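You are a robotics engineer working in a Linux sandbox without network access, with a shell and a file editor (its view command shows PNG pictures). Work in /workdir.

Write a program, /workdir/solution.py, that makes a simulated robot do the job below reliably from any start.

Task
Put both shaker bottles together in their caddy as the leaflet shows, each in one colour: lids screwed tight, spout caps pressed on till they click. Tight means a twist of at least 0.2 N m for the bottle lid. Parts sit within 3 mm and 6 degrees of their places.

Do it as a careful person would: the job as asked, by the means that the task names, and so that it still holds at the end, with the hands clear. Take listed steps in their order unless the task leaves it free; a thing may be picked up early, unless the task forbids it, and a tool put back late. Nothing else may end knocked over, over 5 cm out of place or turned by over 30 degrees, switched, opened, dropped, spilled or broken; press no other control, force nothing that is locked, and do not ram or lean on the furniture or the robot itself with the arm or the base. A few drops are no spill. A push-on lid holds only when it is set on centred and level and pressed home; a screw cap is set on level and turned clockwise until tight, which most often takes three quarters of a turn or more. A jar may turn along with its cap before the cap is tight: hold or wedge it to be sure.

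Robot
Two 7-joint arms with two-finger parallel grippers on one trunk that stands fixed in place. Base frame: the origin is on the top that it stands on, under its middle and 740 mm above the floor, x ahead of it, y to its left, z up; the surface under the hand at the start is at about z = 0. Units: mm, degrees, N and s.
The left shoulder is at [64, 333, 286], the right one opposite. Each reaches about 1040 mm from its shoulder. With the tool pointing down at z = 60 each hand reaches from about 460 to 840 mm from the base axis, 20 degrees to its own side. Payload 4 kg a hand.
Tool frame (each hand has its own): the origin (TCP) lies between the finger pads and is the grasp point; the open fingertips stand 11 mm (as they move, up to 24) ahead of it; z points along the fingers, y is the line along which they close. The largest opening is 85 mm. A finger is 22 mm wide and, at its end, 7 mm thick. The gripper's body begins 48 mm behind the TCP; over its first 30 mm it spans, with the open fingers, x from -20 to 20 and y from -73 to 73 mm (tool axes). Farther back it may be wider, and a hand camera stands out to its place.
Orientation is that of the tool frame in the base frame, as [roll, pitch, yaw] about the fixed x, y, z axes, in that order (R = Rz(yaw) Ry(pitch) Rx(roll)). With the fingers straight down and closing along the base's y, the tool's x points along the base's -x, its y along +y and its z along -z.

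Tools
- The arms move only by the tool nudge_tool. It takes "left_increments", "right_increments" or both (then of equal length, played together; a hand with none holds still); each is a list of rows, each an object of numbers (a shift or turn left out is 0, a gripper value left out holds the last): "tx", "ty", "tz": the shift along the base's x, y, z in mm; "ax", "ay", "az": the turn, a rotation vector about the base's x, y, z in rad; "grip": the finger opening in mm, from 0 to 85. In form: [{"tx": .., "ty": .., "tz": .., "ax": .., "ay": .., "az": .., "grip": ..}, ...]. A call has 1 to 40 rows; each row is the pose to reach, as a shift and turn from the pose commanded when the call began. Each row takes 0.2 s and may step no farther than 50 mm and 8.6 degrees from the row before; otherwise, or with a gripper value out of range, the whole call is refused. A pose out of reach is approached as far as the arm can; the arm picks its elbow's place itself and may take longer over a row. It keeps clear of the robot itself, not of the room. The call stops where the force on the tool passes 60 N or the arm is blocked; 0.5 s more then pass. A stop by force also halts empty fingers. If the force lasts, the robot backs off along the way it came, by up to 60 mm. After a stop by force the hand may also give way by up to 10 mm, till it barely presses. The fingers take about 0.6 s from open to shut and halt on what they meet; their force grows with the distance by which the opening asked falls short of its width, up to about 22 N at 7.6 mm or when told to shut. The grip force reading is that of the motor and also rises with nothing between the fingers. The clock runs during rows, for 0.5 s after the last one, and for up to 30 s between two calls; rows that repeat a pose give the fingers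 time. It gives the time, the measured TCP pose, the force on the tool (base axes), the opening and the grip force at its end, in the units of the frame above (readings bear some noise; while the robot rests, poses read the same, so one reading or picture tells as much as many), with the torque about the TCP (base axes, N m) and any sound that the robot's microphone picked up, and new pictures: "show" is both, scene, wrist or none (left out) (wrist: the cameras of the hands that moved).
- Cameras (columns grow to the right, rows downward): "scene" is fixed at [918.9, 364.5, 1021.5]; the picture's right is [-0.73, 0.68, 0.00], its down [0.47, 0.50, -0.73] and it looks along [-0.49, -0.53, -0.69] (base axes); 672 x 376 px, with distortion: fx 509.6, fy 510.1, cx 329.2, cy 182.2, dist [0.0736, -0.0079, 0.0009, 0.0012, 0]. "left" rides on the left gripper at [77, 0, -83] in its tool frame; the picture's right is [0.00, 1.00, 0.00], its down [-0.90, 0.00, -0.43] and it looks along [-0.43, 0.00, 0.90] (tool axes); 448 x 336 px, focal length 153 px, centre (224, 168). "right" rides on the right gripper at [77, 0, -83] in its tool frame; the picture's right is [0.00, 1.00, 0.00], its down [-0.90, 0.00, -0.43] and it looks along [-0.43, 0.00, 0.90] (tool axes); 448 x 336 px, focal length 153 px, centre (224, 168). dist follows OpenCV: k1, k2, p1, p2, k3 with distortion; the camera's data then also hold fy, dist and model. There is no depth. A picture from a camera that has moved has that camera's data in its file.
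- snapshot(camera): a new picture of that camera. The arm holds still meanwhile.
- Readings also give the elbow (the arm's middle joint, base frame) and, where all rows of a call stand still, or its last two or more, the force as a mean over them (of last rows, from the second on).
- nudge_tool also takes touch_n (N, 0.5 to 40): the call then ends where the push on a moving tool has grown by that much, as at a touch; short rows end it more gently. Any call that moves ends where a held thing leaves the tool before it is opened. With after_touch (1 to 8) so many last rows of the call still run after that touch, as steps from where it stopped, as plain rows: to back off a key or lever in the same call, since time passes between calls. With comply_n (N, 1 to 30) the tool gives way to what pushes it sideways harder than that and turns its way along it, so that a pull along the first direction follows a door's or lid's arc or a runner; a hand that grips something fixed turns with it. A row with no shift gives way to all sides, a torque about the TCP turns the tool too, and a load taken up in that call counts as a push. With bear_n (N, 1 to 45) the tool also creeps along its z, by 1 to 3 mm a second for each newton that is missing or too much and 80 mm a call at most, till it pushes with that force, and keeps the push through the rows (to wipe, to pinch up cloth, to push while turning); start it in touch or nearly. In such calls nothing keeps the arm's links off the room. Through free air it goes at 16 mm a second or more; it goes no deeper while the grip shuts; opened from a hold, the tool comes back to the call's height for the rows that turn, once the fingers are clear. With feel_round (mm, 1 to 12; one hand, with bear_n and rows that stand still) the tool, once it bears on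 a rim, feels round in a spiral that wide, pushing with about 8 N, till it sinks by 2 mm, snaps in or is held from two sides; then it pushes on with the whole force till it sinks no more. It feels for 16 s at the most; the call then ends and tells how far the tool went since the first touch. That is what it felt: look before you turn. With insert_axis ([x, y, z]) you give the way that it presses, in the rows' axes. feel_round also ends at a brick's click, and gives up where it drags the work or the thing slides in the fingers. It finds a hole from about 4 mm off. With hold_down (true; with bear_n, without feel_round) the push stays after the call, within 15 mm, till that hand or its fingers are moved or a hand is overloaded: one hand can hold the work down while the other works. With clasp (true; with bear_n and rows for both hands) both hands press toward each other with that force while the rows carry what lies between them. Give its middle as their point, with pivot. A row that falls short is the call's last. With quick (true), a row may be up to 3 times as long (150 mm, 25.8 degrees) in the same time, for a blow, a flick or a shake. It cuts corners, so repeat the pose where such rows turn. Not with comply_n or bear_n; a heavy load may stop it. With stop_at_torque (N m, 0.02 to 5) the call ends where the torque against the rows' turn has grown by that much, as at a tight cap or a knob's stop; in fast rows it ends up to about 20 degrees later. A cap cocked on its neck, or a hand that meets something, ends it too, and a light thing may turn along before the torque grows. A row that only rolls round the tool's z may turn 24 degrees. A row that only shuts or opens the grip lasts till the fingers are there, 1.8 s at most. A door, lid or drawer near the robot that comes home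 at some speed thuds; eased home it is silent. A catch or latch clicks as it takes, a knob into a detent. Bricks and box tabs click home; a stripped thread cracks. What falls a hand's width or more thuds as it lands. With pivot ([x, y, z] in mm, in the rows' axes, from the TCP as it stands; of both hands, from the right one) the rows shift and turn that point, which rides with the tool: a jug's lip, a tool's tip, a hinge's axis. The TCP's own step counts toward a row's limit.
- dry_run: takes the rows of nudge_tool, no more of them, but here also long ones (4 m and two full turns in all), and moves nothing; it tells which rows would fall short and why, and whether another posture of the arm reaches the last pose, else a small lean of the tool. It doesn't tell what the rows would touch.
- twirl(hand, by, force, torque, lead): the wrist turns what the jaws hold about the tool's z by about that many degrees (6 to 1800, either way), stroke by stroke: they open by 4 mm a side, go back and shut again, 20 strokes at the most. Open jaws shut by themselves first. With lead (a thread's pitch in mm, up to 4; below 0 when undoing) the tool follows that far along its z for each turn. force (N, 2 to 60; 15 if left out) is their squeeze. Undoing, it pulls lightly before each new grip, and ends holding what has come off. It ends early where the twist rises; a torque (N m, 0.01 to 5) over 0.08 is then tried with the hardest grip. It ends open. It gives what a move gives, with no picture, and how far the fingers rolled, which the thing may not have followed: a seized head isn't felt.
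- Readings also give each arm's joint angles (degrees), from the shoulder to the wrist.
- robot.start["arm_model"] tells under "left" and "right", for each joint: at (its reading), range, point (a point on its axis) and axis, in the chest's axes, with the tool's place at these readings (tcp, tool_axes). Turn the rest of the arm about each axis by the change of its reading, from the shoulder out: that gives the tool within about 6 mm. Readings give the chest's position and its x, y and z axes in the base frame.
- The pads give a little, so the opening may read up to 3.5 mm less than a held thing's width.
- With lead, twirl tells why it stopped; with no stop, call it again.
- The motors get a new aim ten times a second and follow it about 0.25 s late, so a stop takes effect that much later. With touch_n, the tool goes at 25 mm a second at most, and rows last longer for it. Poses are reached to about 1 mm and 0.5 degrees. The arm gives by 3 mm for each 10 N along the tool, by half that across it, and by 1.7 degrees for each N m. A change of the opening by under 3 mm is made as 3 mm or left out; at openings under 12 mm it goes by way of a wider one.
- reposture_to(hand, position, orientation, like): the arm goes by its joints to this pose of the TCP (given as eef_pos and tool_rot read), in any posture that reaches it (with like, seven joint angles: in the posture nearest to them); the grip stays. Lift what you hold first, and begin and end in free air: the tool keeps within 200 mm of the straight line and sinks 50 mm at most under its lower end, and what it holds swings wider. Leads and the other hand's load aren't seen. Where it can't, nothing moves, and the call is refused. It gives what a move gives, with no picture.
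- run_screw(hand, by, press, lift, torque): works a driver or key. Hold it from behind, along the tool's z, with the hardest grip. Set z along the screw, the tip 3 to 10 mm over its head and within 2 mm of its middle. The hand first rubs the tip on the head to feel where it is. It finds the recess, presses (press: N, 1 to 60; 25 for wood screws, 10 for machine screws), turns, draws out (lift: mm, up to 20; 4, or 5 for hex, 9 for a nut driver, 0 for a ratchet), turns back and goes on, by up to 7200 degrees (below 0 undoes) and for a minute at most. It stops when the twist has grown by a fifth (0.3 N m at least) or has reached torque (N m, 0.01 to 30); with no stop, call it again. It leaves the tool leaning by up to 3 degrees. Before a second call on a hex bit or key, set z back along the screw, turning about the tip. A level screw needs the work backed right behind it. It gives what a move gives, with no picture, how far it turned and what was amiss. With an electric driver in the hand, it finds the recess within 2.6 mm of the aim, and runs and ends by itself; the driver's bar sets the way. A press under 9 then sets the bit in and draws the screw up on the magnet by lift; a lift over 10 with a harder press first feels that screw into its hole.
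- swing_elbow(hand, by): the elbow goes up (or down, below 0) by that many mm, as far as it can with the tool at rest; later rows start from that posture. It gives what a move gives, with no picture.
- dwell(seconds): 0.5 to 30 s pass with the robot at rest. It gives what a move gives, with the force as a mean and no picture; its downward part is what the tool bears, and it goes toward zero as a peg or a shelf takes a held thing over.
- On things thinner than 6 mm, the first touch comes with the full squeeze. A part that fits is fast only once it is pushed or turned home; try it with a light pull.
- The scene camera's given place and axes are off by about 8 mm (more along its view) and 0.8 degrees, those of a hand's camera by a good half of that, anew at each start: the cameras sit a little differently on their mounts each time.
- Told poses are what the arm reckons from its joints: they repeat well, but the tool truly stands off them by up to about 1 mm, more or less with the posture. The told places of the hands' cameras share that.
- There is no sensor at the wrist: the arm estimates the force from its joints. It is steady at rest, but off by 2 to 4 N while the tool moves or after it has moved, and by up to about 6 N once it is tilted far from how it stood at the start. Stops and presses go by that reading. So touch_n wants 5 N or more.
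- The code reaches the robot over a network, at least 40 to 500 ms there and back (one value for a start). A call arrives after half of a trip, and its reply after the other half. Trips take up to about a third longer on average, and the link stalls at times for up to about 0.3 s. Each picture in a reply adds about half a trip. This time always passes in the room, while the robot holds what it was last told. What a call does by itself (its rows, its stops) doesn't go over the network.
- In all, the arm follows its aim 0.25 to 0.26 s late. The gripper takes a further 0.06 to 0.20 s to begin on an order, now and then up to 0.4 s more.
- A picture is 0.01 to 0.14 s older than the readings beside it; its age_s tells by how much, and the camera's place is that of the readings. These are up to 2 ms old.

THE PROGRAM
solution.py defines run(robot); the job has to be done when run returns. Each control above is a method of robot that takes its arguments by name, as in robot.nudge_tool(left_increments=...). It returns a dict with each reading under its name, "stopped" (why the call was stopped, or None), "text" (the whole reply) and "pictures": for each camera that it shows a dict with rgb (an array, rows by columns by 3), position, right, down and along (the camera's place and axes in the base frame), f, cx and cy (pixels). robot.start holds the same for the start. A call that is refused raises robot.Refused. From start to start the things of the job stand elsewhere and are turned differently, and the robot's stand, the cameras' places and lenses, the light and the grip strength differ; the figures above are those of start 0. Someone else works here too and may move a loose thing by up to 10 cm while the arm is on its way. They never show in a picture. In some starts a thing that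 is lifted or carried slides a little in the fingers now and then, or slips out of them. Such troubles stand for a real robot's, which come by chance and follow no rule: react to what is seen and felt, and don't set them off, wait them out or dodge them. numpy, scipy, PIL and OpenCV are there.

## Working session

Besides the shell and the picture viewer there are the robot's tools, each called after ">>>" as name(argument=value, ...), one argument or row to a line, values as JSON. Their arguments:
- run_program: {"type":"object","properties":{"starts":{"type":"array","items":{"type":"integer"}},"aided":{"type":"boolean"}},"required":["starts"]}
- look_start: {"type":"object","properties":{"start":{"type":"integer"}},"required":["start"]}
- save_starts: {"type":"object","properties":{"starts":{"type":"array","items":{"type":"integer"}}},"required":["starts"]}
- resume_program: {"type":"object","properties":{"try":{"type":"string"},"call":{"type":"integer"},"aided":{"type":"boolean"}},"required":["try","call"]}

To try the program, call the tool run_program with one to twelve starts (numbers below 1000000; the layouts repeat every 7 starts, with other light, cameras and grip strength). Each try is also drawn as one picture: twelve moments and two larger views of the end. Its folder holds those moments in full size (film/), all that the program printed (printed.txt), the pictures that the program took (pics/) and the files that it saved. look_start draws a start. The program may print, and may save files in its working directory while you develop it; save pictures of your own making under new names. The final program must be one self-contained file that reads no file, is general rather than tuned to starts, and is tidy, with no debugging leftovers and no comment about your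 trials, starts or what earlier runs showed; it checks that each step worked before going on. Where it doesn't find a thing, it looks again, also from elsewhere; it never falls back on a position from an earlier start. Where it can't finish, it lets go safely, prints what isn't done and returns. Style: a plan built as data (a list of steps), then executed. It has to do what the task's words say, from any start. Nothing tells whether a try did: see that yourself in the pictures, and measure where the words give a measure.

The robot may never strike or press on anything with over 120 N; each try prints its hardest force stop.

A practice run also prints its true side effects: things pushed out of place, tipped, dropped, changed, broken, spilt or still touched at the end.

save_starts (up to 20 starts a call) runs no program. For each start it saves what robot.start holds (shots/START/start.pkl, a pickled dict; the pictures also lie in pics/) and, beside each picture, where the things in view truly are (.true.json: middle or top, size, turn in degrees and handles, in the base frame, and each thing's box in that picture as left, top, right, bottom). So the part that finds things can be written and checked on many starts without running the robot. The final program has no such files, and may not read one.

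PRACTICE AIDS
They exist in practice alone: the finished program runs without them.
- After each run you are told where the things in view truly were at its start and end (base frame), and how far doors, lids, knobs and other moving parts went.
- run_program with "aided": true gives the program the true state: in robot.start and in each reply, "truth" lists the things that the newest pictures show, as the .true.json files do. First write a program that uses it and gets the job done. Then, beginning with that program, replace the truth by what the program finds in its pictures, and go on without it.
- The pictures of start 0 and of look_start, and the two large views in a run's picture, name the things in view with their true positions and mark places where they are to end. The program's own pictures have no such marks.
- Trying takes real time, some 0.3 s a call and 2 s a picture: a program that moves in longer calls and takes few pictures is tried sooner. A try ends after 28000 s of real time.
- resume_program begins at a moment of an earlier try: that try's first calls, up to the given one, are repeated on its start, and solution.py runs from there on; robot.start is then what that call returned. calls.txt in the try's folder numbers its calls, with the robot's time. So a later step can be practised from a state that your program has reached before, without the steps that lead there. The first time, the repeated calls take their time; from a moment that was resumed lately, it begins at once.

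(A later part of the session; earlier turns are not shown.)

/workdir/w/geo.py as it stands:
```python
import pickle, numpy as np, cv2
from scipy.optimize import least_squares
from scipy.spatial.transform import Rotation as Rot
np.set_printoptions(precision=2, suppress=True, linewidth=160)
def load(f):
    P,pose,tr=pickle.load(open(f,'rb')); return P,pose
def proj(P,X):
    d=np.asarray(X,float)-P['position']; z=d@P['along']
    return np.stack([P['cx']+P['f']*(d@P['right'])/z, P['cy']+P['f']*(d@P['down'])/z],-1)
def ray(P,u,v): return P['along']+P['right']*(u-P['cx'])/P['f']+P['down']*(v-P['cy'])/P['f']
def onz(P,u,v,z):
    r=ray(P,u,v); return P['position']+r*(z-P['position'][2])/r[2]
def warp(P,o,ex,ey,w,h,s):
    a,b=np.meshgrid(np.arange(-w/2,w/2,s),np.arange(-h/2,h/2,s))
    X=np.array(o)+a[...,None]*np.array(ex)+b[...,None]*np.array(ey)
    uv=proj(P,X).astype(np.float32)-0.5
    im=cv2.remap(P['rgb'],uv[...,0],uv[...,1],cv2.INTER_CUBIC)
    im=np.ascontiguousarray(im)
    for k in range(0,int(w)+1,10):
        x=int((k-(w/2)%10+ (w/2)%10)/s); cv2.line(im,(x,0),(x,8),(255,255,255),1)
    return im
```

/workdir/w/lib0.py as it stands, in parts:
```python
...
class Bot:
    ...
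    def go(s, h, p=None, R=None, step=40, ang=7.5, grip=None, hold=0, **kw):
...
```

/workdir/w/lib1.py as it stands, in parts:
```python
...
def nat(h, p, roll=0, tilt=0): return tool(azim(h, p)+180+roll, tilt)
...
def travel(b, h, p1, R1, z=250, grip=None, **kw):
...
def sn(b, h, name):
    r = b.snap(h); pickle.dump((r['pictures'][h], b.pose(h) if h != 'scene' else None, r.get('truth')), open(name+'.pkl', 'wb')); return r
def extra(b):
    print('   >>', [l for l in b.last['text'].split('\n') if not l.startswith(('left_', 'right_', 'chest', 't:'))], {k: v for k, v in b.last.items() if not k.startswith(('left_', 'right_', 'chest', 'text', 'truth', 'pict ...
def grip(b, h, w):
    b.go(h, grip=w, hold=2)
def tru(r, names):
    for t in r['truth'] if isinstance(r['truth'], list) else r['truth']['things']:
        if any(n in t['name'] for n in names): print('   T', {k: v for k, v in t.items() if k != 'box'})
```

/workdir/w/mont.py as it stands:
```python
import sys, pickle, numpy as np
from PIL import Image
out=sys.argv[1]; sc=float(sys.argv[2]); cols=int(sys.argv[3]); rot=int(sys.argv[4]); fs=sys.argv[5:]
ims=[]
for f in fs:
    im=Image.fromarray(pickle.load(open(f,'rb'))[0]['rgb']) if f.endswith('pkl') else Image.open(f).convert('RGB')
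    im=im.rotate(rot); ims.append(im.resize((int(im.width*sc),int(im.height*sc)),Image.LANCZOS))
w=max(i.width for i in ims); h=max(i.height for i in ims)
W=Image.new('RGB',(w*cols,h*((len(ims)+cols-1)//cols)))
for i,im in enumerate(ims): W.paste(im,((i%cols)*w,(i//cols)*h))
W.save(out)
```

```bash
cd /workdir; cut -c1-260 runs/005_start0/printed.txt | sed -n 2,50p; cd runs/005_start0;  python3 ../../w/mont.py ../../w/a.png 2 2 180 lid0.pkl lid1.pkl lid2.pkl lid3.pkl; python3 ../../w/mont.py ../../w/b.png 1.3 3 0 held_y.pkl over_y.pkl in_y.pkl held_t.pkl over_t.pkl in_t.pkl ball_y.pkl bover_y.pkl bin_y.pkl ball_t.pkl bover_t.pkl bin_t.pkl
```

```text
left t 5.5 [330.0, 60.1, 300.3] [-179.9, -0.1, -44.8] F [1.7, 1.2, 1.3] T [-0.13, 0.14, -0.12] w 85.1 gf 0.1 q [69.4, 11.4, 30.1, 96.3, -5.8, 73.8, 6.6] None
left t 9.9 [295.8, 10.2, 289.0] [-180.0, 69.9, -0.1] F [0.1, 3.7, -1.6] T [-0.09, -0.03, 0.53] w 85.1 gf 0.1 q [19.4, 56.2, -27.0, 63.3, -24.6, 117.1, -47.2] None
left t 11.7 [295.8, 9.8, 88.7] [179.9, 70.1, -0.2] F [0.9, 5.1, -1.3] T [-0.33, -0.08, 0.59] w 85.1 gf 0.1 q [21.2, 74.0, -22.5, 64.1, -16.7, 102.9, -34.7] None
left t 13.2 [295.0, -56.0, 89.2] [-179.7, 69.9, 0.0] F [1.1, 6.1, -3.4] T [-0.39, 0.28, 0.85] w 85.1 gf 0.1 q [27.7, 77.9, -23.3, 52.4, -20.3, 106.7, -40.7] None
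left t 15.0 [216.2, -10.0, 104.0] [179.8, 69.9, -0.1] F [1.6, 3.1, -2.8] T [-0.04, 0.19, 0.36] w 85.1 gf 0.1 q [23.6, 68.1, -25.4, 79.6, -19.9, 90.6, -35.9] None
left t 16.7 [130.5, -9.7, 103.6] [180.0, 69.9, -0.1] F [1.5, 4.7, -1.9] T [-0.12, 0.01, 0.66] w 85.1 gf 0.0 q [26.4, 64.6, -27.5, 94.4, -23.6, 77.5, -34.3] None
left t 18.5 [230.8, -9.3, 103.5] [179.9, 69.9, -0.1] F [-0.2, 4.4, -1.5] T [-0.2, -0.03, 0.59] w 85.1 gf 0.2 q [23.6, 68.7, -24.5, 76.7, -19.8, 93.2, -35.7] None
left t 23.2 [329.6, 60.4, 300.4] [179.8, 0.2, -45.1] F [0.1, 1.4, 0.6] T [-0.09, -0.16, 0.01] w 85.1 gf 0.0 q [17.2, 14.1, -34.8, 94.4, 8.1, 74.3, -8.3] None
right t 28.4 [180.1, -685.0, 135.7] [179.8, 21.9, -71.4] F [0.9, 0.4, 0.1] T [0.07, -0.06, 0.03] w 85.1 gf 0.2 q [-70.5, 36.3, 1.4, 93.6, -0.6, 72.0, 0.7] None
right t 29.8 [180.3, -685.0, 76.0] [179.9, 22.0, -71.4] F [0.4, 0.2, 1.1] T [-0.14, 0.04, 0.15] w 85.1 gf 0.1 q [-71.2, 42.1, 0.2, 96.3, 0.0, 63.6, 0.0] None
right t 31.5 [180.4, -685.0, 76.2] [179.9, 21.9, -71.4] F [0.4, 0.5, 1.3] T [-0.05, 0.06, -0.06] w 50.0 gf 21.7 q [-71.2, 42.0, 0.2, 96.4, 0.0, 63.5, 0.1] None
right t 33.2 [180.5, -685.5, 226.7] [179.8, 21.8, -71.4] F [0.2, -0.4, -1.9] T [0.31, -0.08, -0.02] w 50.0 gf 21.7 q [-70.5, 29.6, 1.3, 86.4, -0.4, 85.9, 0.5] None
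right t 39.0 [198.0, -258.2, 115.9] [-179.9, 22.1, 27.3] F [0.7, -1.6, 0.8] T [0.2, 0.05, 0.0] w 50.0 gf 21.2 q [-3.5, 23.6, -38.7, 134.4, 14.8, 50.1, -20.2] None
  !! right stopped stopped in row 9 (right hand): the force on the tool changed by as much as was asked; the commanded pose now lies on the row's line, as far along as the tool got err 11.2
right t 41.9 [197.9, -258.8, 82.2] [-179.9, 22.1, 27.2] F [1.3, -0.1, 1.2] T [0.2, 0.13, -0.03] w 50.0 gf 21.8 q [0.7, 29.5, -34.4, 136.6, 19.8, 42.8, -24.9] stopped in row 9 (right hand): the force on the tool changed by as much as was asked; the commanded po
   >> ["right joints allow a turn about the tool's z of: [280.0, -290.0]", "stopped in row 9 (right hand): the force on the tool changed by as much as was asked; the commanded pose now lies on the row's line, as far along as the tool got"] {'stopped': "stopped
right t 43.6 [197.8, -258.9, 82.1] [-179.9, 22.1, 27.2] F [1.3, -0.7, 1.1] T [0.25, 0.16, -0.05] w 75.2 gf 0.1 q [0.7, 29.5, -34.4, 136.6, 19.8, 42.8, -24.9] None
right t 45.0 [197.9, -258.9, 176.0] [180.0, 21.9, 27.2] F [0.8, 0.1, -1.2] T [-0.01, 0.23, -0.04] w 75.2 gf 0.0 q [-9.2, 13.0, -41.9, 129.3, 6.9, 63.1, -10.8] None
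   T {'name': 'bottle caddy', 'centre': [205.0, -308.0, 17.0], 'size': [190.0, 90.0, 34.0], 'yaw': 98.0, 'tilt': 0, 'foot_top_z': [0.0, 34.0]}
   T {'name': 'shaker bottle', 'centre': [180.0, -595.0, 62.0], 'size': [58.0, 58.0, 116.0], 'yaw': 90.0, 'tilt': 0, 'foot_top_z': [4.0, 120.0]}
   T {'name': 'shaker bottle', 'centre': [198.0, -259.0, 58.0], 'size': [51.0, 51.0, 96.0], 'yaw': -171.0, 'tilt': 0, 'foot_top_z': [10.0, 106.0]}
   T {'name': 'bottle lid', 'centre': [159.0, 37.0, 22.0], 'size': [60.0, 60.0, 35.0], 'yaw': 87.0, 'tilt': 0, 'foot_top_z': [4.0, 39.0]}
   T {'name': 'bottle lid', 'centre': [155.0, -53.0, 22.0], 'size': [53.0, 53.0, 35.0], 'yaw': 87.0, 'tilt': 0, 'foot_top_z': [4.0, 39.0]}
   T {'name': 'bottle lid tray', 'centre': [232.0, -12.0, 8.0], 'size': [190.0, 270.0, 16.0], 'yaw': 87.0, 'tilt': 0, 'foot_top_z': [0.0, 16.0]}
   T {'name': 'bottle tray', 'centre': [230.0, -640.0, 8.0], 'size': [190.0, 240.0, 16.0], 'yaw': 90.0, 'tilt': 0, 'foot_top_z': [0.0, 16.0]}
right t 50.2 [180.2, -594.8, 156.3] [-180.0, 22.1, -65.5] F [0.4, 0.0, -0.2] T [0.02, 0.1, -0.03] w 85.1 gf 0.0 q [-64.7, 25.9, 1.4, 108.9, -0.4, 67.3, 0.8] None
right t 51.5 [180.4, -594.6, 96.0] [-180.0, 22.1, -65.4] F [0.4, 1.4, 2.0] T [-0.16, -0.06, -0.13] w 85.1 gf 0.0 q [-65.5, 32.6, 0.3, 112.4, 0.0, 57.1, 0.3] None
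right t 53.3 [180.3, -594.7, 96.4] [-180.0, 22.0, -65.4] F [0.3, 1.2, 1.8] T [-0.22, -0.08, 0.06] w 57.6 gf 21.6 q [-65.5, 32.5, 0.3, 112.4, 0.0, 57.1, 0.3] None
right t 54.9 [180.4, -594.6, 246.5] [-180.0, 22.0, -65.4] F [0.1, 1.3, -2.2] T [0.1, 0.0, 0.06] w 57.6 gf 21.9 q [-64.6, 18.1, 1.4, 100.8, -0.2, 83.0, 0.7] None
right t 58.9 [211.9, -357.4, 135.9] [179.8, 22.1, -10.1] F [0.1, -0.4, 0.2] T [0.12, 0.03, -0.12] w 57.6 gf 22.0 q [-30.9, 17.0, -25.0, 133.4, 6.9, 53.5, -9.8] None
  !! right stopped stopped in row 9 (right hand): the force on the tool changed by as much as was asked; the commanded pose now lies on the row's line, as far along as the tool got err 11.4
right t 61.8 [211.9, -357.8, 102.4] [179.8, 22.2, -10.1] F [0.9, 0.5, 1.4] T [-0.14, 0.15, -0.12] w 57.6 gf 21.8 q [-28.5, 23.0, -23.0, 135.8, 10.0, 45.7, -13.1] stopped in row 9 (right hand): the force on the tool changed by as much as was asked; the commande
   >> ["right joints allow a turn about the tool's z of: [250.0, -290.0]", "stopped in row 9 (right hand): the force on the tool changed by as much as was asked; the commanded pose now lies on the row's line, as far along as the tool got"] {'stopped': "stopped
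right t 63.6 [212.1, -357.8, 102.4] [179.8, 22.2, -10.1] F [1.1, 0.2, 1.4] T [-0.12, 0.1, -0.12] w 75.2 gf 0.1 q [-28.5, 23.0, -23.0, 135.8, 10.1, 45.7, -13.2] None
right t 65.0 [212.1, -357.1, 196.0] [179.8, 21.8, -10.1] F [1.7, 0.0, -1.6] T [0.13, 0.44, -0.04] w 75.2 gf 0.0 q [-32.9, 7.6, -25.1, 127.7, 2.6, 67.2, -4.2] None
   T {'name': 'bottle caddy', 'centre': [205.0, -308.0, 17.0], 'size': [190.0, 90.0, 34.0], 'yaw': 98.0, 'tilt': 0, 'foot_top_z': [0.0, 34.0]}
   T {'name': 'shaker bottle', 'centre': [212.0, -358.0, 68.0], 'size': [58.0, 58.0, 116.0], 'yaw': 145.0, 'tilt': 0, 'foot_top_z': [10.0, 126.0]}
   T {'name': 'shaker bottle', 'centre': [198.0, -259.0, 58.0], 'size': [51.0, 51.0, 96.0], 'yaw': -171.0, 'tilt': 0, 'foot_top_z': [10.0, 106.0]}
   T {'name': 'bottle lid', 'centre': [159.0, 37.0, 22.0], 'size': [60.0, 60.0, 35.0], 'yaw': 87.0, 'tilt': 0, 'foot_top_z': [4.0, 39.0]}
   T {'name': 'bottle lid', 'centre': [155.0, -53.0, 22.0], 'size': [53.0, 53.0, 35.0], 'yaw': 87.0, 'tilt': 0, 'foot_top_z': [4.0, 39.0]}
   T {'name': 'bottle lid tray', 'centre': [232.0, -12.0, 8.0], 'size': [190.0, 270.0, 16.0], 'yaw': 87.0, 'tilt': 0, 'foot_top_z': [0.0, 16.0]}
   T {'name': 'bottle tray', 'centre': [230.0, -640.0, 8.0], 'size': [190.0, 240.0, 16.0], 'yaw': 90.0, 'tilt': 0, 'foot_top_z': [0.0, 16.0]}
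right t 69.5 [290.6, -684.7, 80.1] [179.9, -0.3, -56.8] F [0.4, 1.2, 1.4] T [-0.05, 0.06, -0.05] w 50.0 gf 0.0 q [-58.8, 33.1, -2.4, 109.2, 2.2, 37.4, -1.8] None
right t 70.9 [290.2, -684.7, 27.7] [179.9, -0.2, -56.7] F [1.0, 0.2, 0.1] T [0.11, 0.06, 0.11] w 50.0 gf 0.0 q [-58.3, 39.4, -1.7, 111.1, 2.4, 29.2, -1.8] None
right t 72.7 [290.2, -684.8, 28.1] [179.9, -0.3, -57.2] F [1.0, 0.1, 0.6] T [0.22, 0.29, 0.2] w 27.6 gf 22.2 q [-58.3, 39.4, -1.6, 111.2, 2.2, 29.2, -2.1] None
right t 74.7 [289.7, -684.5, 200.6] [179.9, -0.3, -57.2] F [0.1, -0.3, -0.6] T [0.03, -0.13, -0.1] w 27.6 gf 22.1 q [-58.3, 21.6, -1.5, 100.5, 0.8, 57.6, -0.7] None
right t 80.0 [198.1, -258.3, 128.4] [-179.8, 14.5, 27.2] F [0.6, -0.2, 0.3] T [0.11, -0.1, 0.03] w 27.6 gf 21.8 q [-7.6, 14.3, -40.3, 138.5, 10.7, 45.5, -14.3] None
right t 82.2 [198.3, -258.3, 129.1] [-179.8, 14.5, 27.7] F [1.3, 0.0, -0.8] T [-0.02, 0.16, -0.02] w 41.6 gf 0.0 q [-7.7, 14.2, -40.5, 138.4, 10.7, 45.8, -13.9] None
   >> ["right joints allow a turn about the tool's z of: [180.0, -290.0]", 'heard: thud'] {'stopped': None, "right joints allow a turn about the tool's z of": [180.0, -290.0], 'heard': 'thud'}
```

View /workdir/w/b.png

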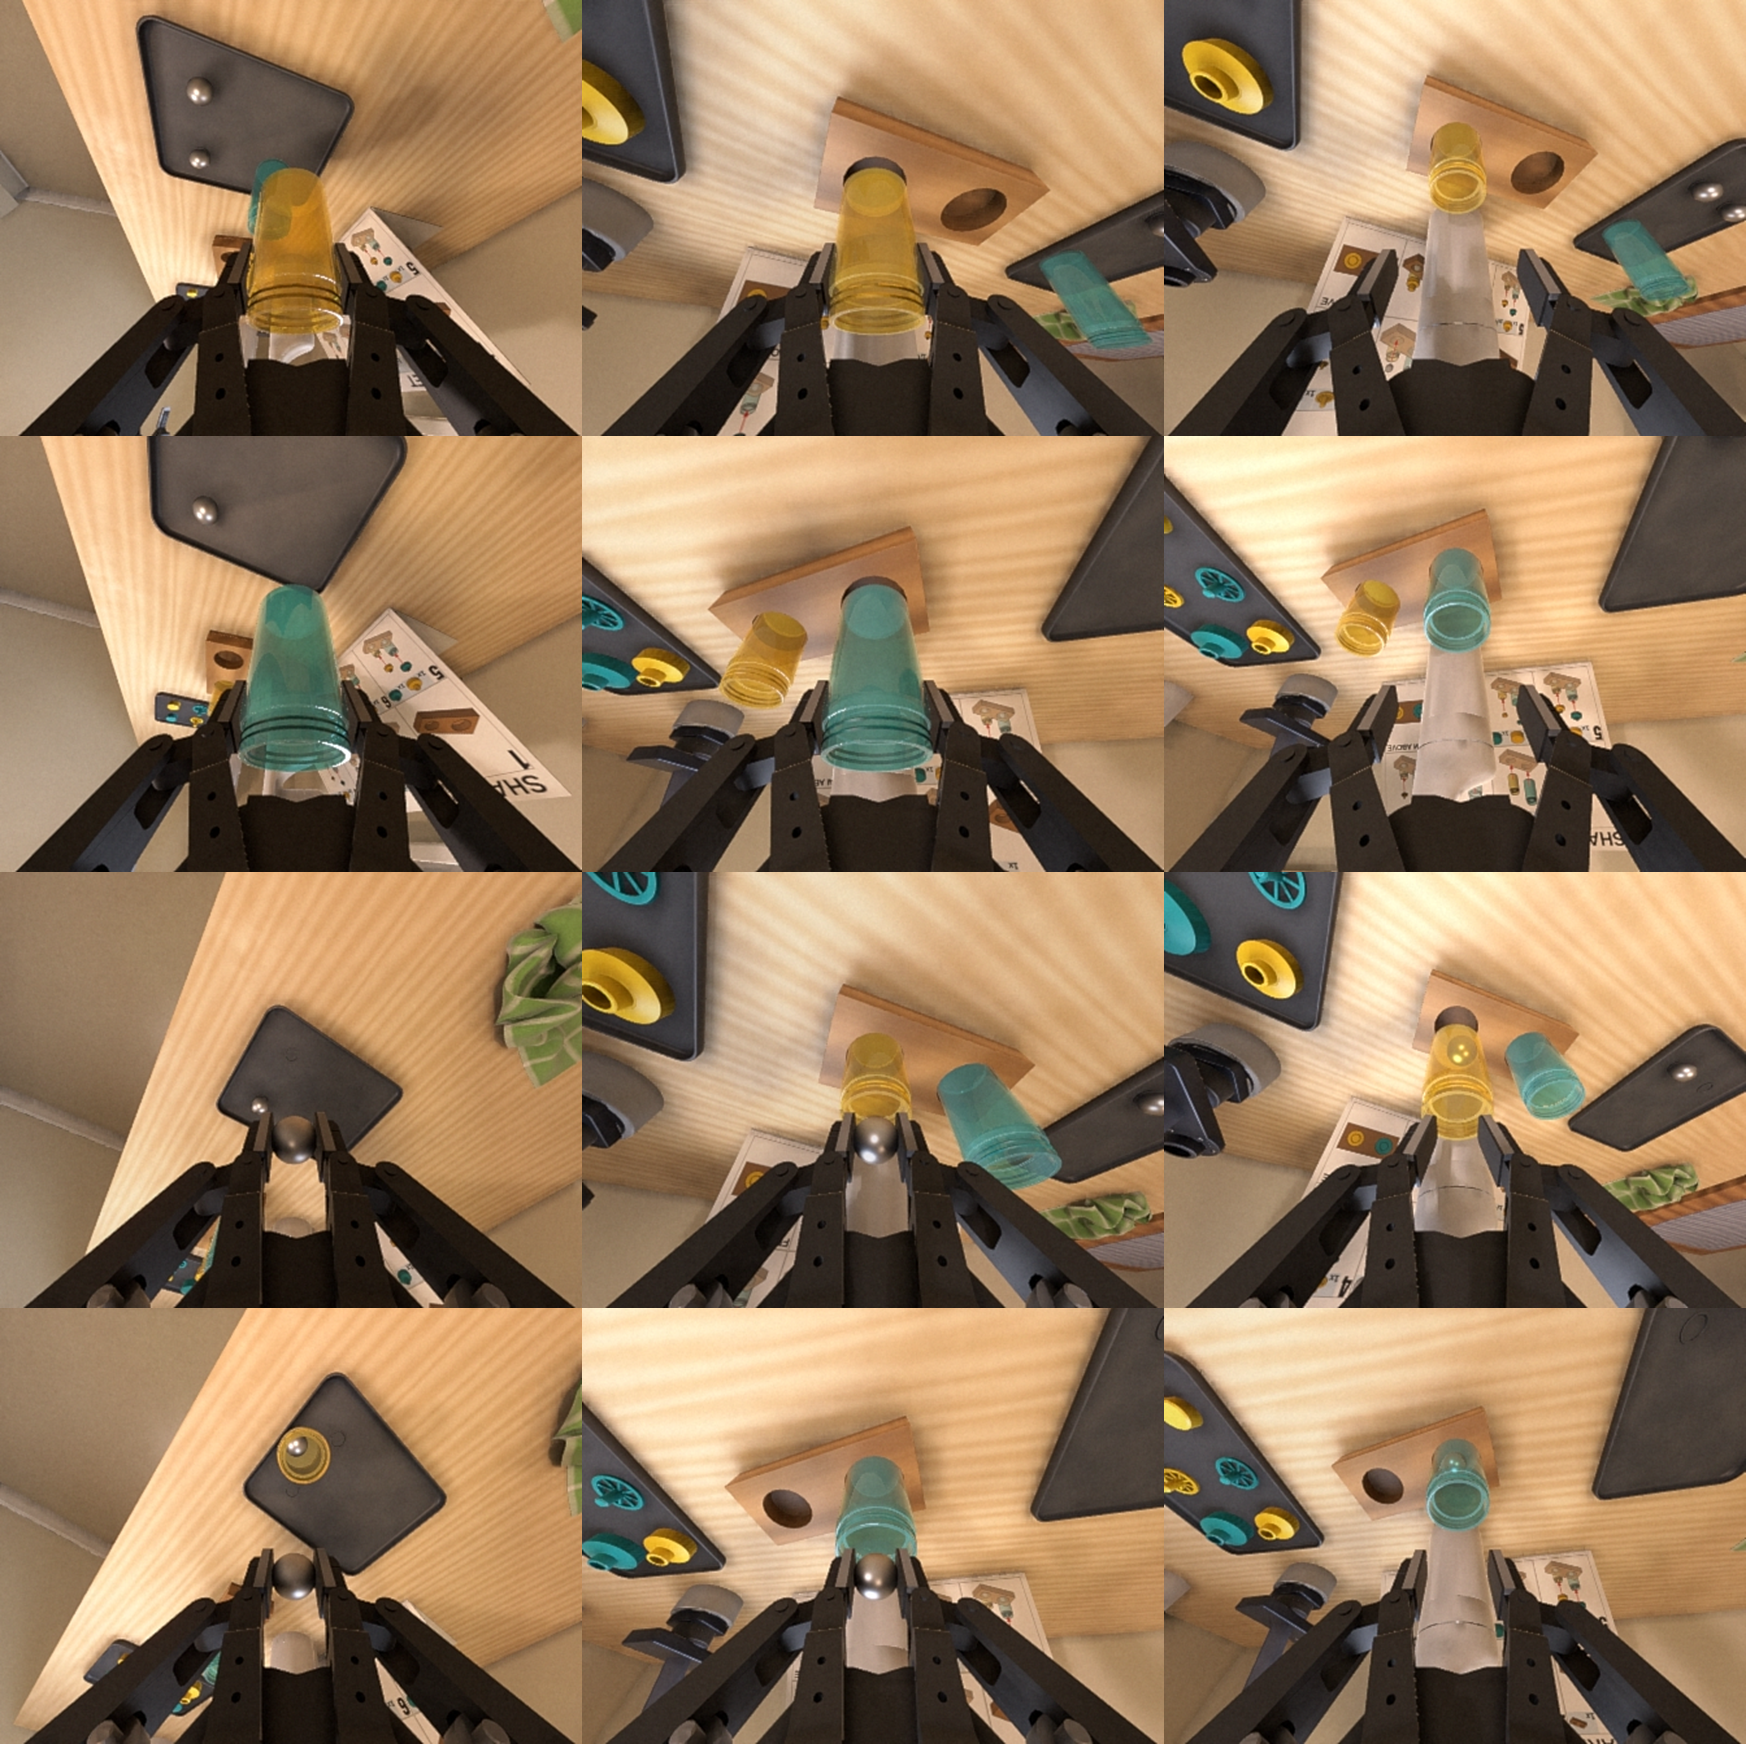

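View /workdir/w/a.png

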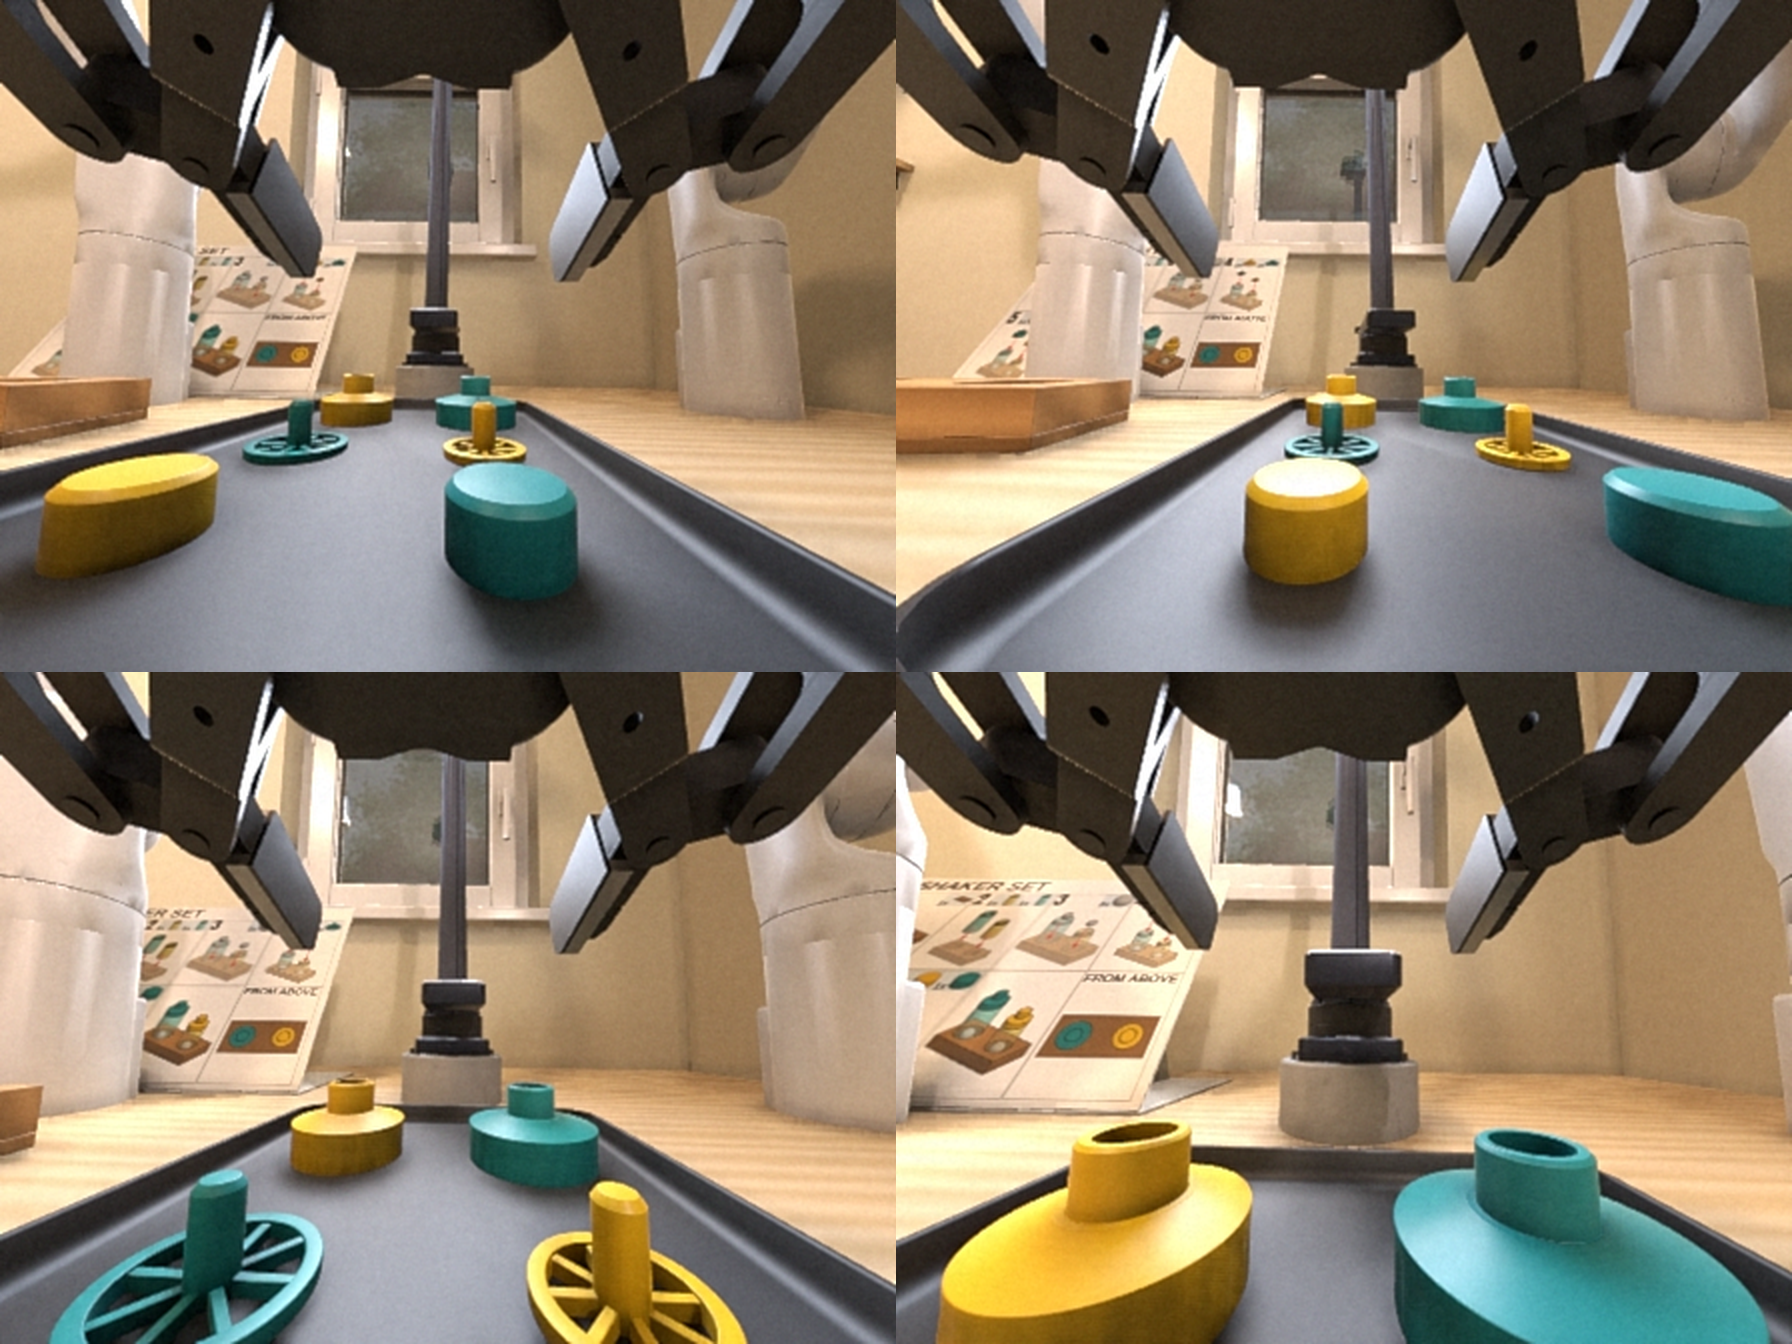

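```bash
cd /workdir; cat > w/t.py <<'E'
from geo import *
from PIL import Image
ims=[]
for f,c in [('lid3',[159,37]),('lid3',[155,-53]),('lid2',[159,37]),('lid2',[240,-57]),('lid1',[240,-57]),('lid1',[315,-60])]:
    Q,pose=load(f'../runs/005_start0/{f}.pkl')
    d=np.array(c+[0])-Q['position']; d[2]=0; d/=np.linalg.norm(d)
    im=warp(Q,c+[20],[d[1],-d[0],0],[0,0,-1],80,60,0.125)
    for k in range(-40,41,10):
        cv2.line(im,(0,int((k+30)*8)),(799,int((k+30)*8)),(255,255,255) if k else (0,0,255),1)
        cv2.line(im,(int((k+40)*8),0),(int((k+40)*8),799),(255,255,255) if k else (0,0,255),1)
    ims.append(im); print(Q['position'])
Image.fromarray(np.vstack([np.hstack(ims[i:i+2]) for i in (0,2,4)])).save('a.png')
E
cd w; python3 t.py; cd ..; cat > w/e4.py <<'E'
def run(robot):
    b = Bot(robot)
    R_ = 'right'; L_ = 'left'
    travel(b, L_, [330, 60, 300], nat(L_, [330, 60]))
    wells = {'y': [198.0, -258.5], 't': [212.0, -357.5]}
    for c, src, top in (('y', [180, -685], 100), ('t', [180, -595], 120)):
        zg = top-24
        travel(b, R_, src+[zg+60], nat(R_, src, 0, 22), grip=85)
        b.go(R_, src+[zg], step=20); grip(b, R_, 0)
        w = wells[c]
        travel(b, R_, w+[zg+40], nat(R_, w, 0, 22), z=zg+150)
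        b.go(R_, w+[zg-5], step=5, touch_n=8)
        grip(b, R_, 75)
    for c, src, top in (('y', [290, -685], 106), ('t', [290, -595], 126)):
        travel(b, R_, src+[80], nat(R_, src, 0, 0), grip=50)
        b.go(R_, src+[31], step=20); grip(b, R_, 0)
        w = wells[c]
        travel(b, R_, w+[top+29], nat(R_, w, 0, 15), z=200)
        grip(b, R_, 40)
    travel(b, R_, [200, -650, 250], nat(R_, [200, -650]))
    # grid
    src = [244, 33]; w = wells['y']
    travel(b, L_, src+[80], nat(L_, src), grip=30); sn(b, L_, 'g0')
    b.go(L_, src+[38], step=10); grip(b, L_, 0)
    travel(b, L_, w+[106+34+10], nat(L_, w), z=200); sn(b, L_, 'g1')
    b.go(L_, w+[110], step=4, touch_n=6); r = sn(b, L_, 'g2'); tru(r, ['grid'])
    grip(b, L_, 18); r = sn(b, L_, 'g3'); tru(r, ['grid'])
    b.go(L_, w+[200]); r = sn(b, L_, 'g4'); tru(r, ['grid', 'shaker bottle'])
    src = [155, -53]
    travel(b, L_, src+[80], nat(L_, src), grip=75); sn(b, L_, 'l0')
    b.go(L_, src+[28], step=10); grip(b, L_, 0)
    travel(b, L_, w+[106+24+25], nat(L_, w), z=200); sn(b, L_, 'l1')
    b.go(L_, w+[110], step=4, touch_n=6); r = sn(b, L_, 'l2'); tru(r, ['lid', 'shaker bottle']); extra(b)
E
cat w/lib0.py w/kin0.py w/lib1.py w/e4.py > solution.py
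```

```text
[235.2  -9.9  60.5]
[235.2  -9.9  60.5]
[320.1  -9.5  60.8]
[320.1  -9.5  60.8]
[400.3 -57.1  46.2]
[400.3 -57.1  46.2]
```

View /workdir/w/a.png

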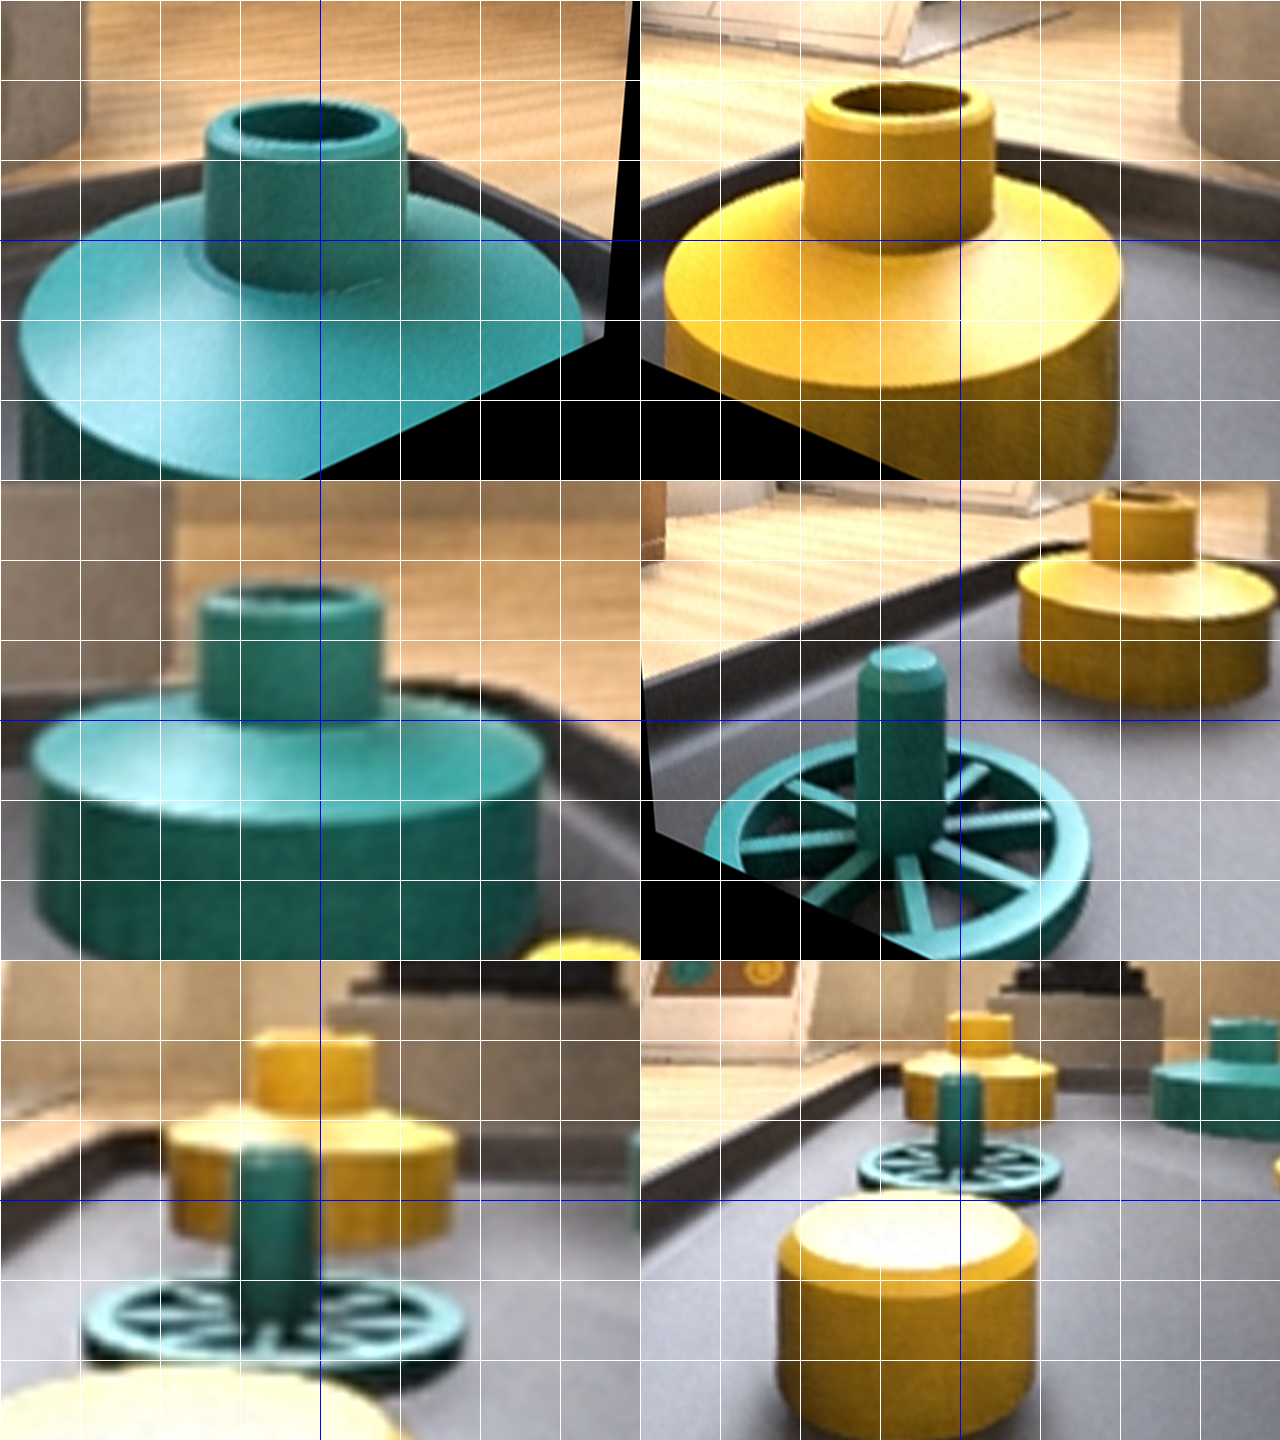

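>>> run_program(
  starts=[0],
  aided=true,
)

```text
start 0: the program ran to its end; ended at 112 s after 45 calls; force stops 1, the hardest at 72 N; side effects: shaker bottle is still touched; shaker bottle is still touched; picture: runs/006_start0/film.png
truly, at the start (base frame, mm): bottle caddy middle [205.0, -308.0, 17.0], turned 98.0 degrees; shaker bottle middle [180.0, -595.0, 62.0], turned 90.0 degrees; mixing ball middle [290.0, -595.0, 18.0], turned 90.0 degrees; strainer grid middle [240.0, -57.0, 17.0], turned 87.0 degrees; shaker bottle middle [180.0, -685.0, 52.0], turned 90.0 degrees; mixing ball middle [290.0, -685.0, 18.0], turned 90.0 degrees; strainer grid middle [244.0, 33.0, 17.0], turned 87.0 degrees; bottle lid middle [159.0, 37.0, 22.0], turned 87.0 degrees; spout cap middle [319.0, 30.0, 12.0], turned 87.0 degrees; bottle lid middle [155.0, -53.0, 22.0], turned 87.0 degrees; spout cap middle [315.0, -60.0, 12.0], turned 87.0 degrees; bottle tray middle [230.0, -640.0, 8.0], turned 90.0 degrees; napkin middle [49.0, -957.0, 18.0], its own corners [[85.0, -911.0, 1.0], [134.0, -979.0, 15.0], [20.0, -1058.0, 1.0], [-67.0, -847.0, 1.0]], 32% lying open; bottle lid tray middle [232.0, -12.0, 8.0], turned 87.0 degrees
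truly, at the end (base frame, mm): bottle caddy middle [206.0, -311.0, 17.0], turned 97.0 degrees; shaker bottle middle [217.0, -689.0, 259.0], turned 11.0 degrees; mixing ball middle [236.0, -618.0, 18.0], turned 170.0 degrees; strainer grid middle [240.0, -57.0, 17.0], turned 87.0 degrees; shaker bottle middle [201.0, -264.0, 60.0], turned -169.0 degrees; mixing ball middle [172.0, -764.0, 18.0], turned -10.0 degrees; strainer grid middle [202.0, -268.0, 106.0], turned 69.0 degrees; bottle lid middle [159.0, 37.0, 22.0], turned 87.0 degrees; spout cap middle [319.0, 30.0, 12.0], turned 87.0 degrees; bottle lid middle [154.0, -60.0, 22.0], turned 89.0 degrees; spout cap middle [315.0, -60.0, 12.0], turned 87.0 degrees; bottle lid tray middle [232.0, -12.0, 8.0], turned 87.0 degrees; bottle tray middle [254.0, -691.0, 8.0], turned 87.0 degrees; shaker leaflet middle [-107.0, -367.0, 133.0], turned 89.0 degrees; napkin middle [49.0, -957.0, 18.0], its own corners [[85.0, -911.0, 1.0], [134.0, -979.0, 15.0], [20.0, -1058.0, 1.0], [-67.0, -847.0, 1.0]], 32% lying open
 t 97.8 [154.9, -52.2, 27.7] [179.8, -0.4, -75.9] F [0.4, 2.0, 0.2] T [-0.27, 0.02, 0.03] w 51.7 gf 21.6 q [81.8, 37.4, 8.6, 117.1, -12.4, 26.0, 12.1] None
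  !! left stopped stopped in row 4 (left hand): the held thing left the tool; the commanded pose is now the measured one err 212.4
left t 99.2 [155.2, -51.7, 178.0] [179.9, -0.3, -75.9] F [2.0, 2.0, -0.7] T [-0.32, 0.14, -0.09] w 2.9 gf 2.5 q [87.0, 20.1, 14.8, 108.4, -6.6, 52.0, 6.9] stopped in row 4 (left hand): the held thing left the tool; the commanded pose is now the measured one
  !! left stopped stopped in row 12 (left hand): the force on the tool changed by as much as was asked; the commanded pose now lies on the row's line, as far along as the tool got err 27.2
left t 111.4 [192.3, -233.6, 119.2] [179.9, -0.2, -75.9] F [1.3, 3.0, 0.5] T [-0.46, 0.09, 0.1] w 0.0 gf 12.7 q [83.1, 45.9, 12.6, 73.2, -10.4, 61.8, 6.6] stopped in row 12 (left hand): the force on the tool changed by as much as was asked; the commanded pose now lies on the row's line, as far along as the tool got
   T {'name': 'shaker bottle', 'centre': [217.0, -689.0, 259.0], 'size': [58.0, 58.0, 116.0], 'yaw': 11.0, 'tilt': 94, 'foot_top_z': [220.0, 299.0]}
   T {'name': 'shaker bottle', 'centre': [201.0, -264.0, 60.0], 'size': [51.0, 51.0, 96.0], 'yaw': -169.0, 'tilt': 4, 'foot_top_z': [9.0, 110.0]}
   T {'name': 'bottle lid', 'centre': [159.0, 37.0, 22.0], 'size': [60.0, 60.0, 35.0], 'yaw': 87.0, 'tilt': 0, 'foot_top_z': [4.0, 39.0]}
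   T {'name': 'bottle lid', 'centre': [154.0, -60.0, 22.0], 'size': [53.0, 53.0, 35.0], 'yaw': 89.0, 'tilt': 0, 'foot_top_z': [4.0, 39.0]}
   T {'name': 'bottle lid tray', 'centre': [232.0, -12.0, 8.0], 'size': [190.0, 270.0, 16.0], 'yaw': 87.0, 'tilt': 0, 'foot_top_z': [0.0, 16.0]}
   >> ["left joints allow a turn about the tool's z of: [210.0, -190.0]", 'stops so far: 1, the hardest at 72 N', "stopped in row 12 (left hand): the force on the tool changed by as much as was asked; the commanded pose now lies on the row's line, as far along as the tool got"] {'stopped': "stopped in row 12 (left hand): the force on the tool changed by as much as was asked; the commanded pose now lies on the row's line, as far along as the tool got", "left joints allow a turn about the tool's z of": [210.0, -190.0], 'stops so far': '1, the hardest at 72 N', 'stopped in row 12 (left hand)': "the force on the tool changed by as much as was asked; the commanded pose now lies on the row's line, as far along as the tool got"}
```

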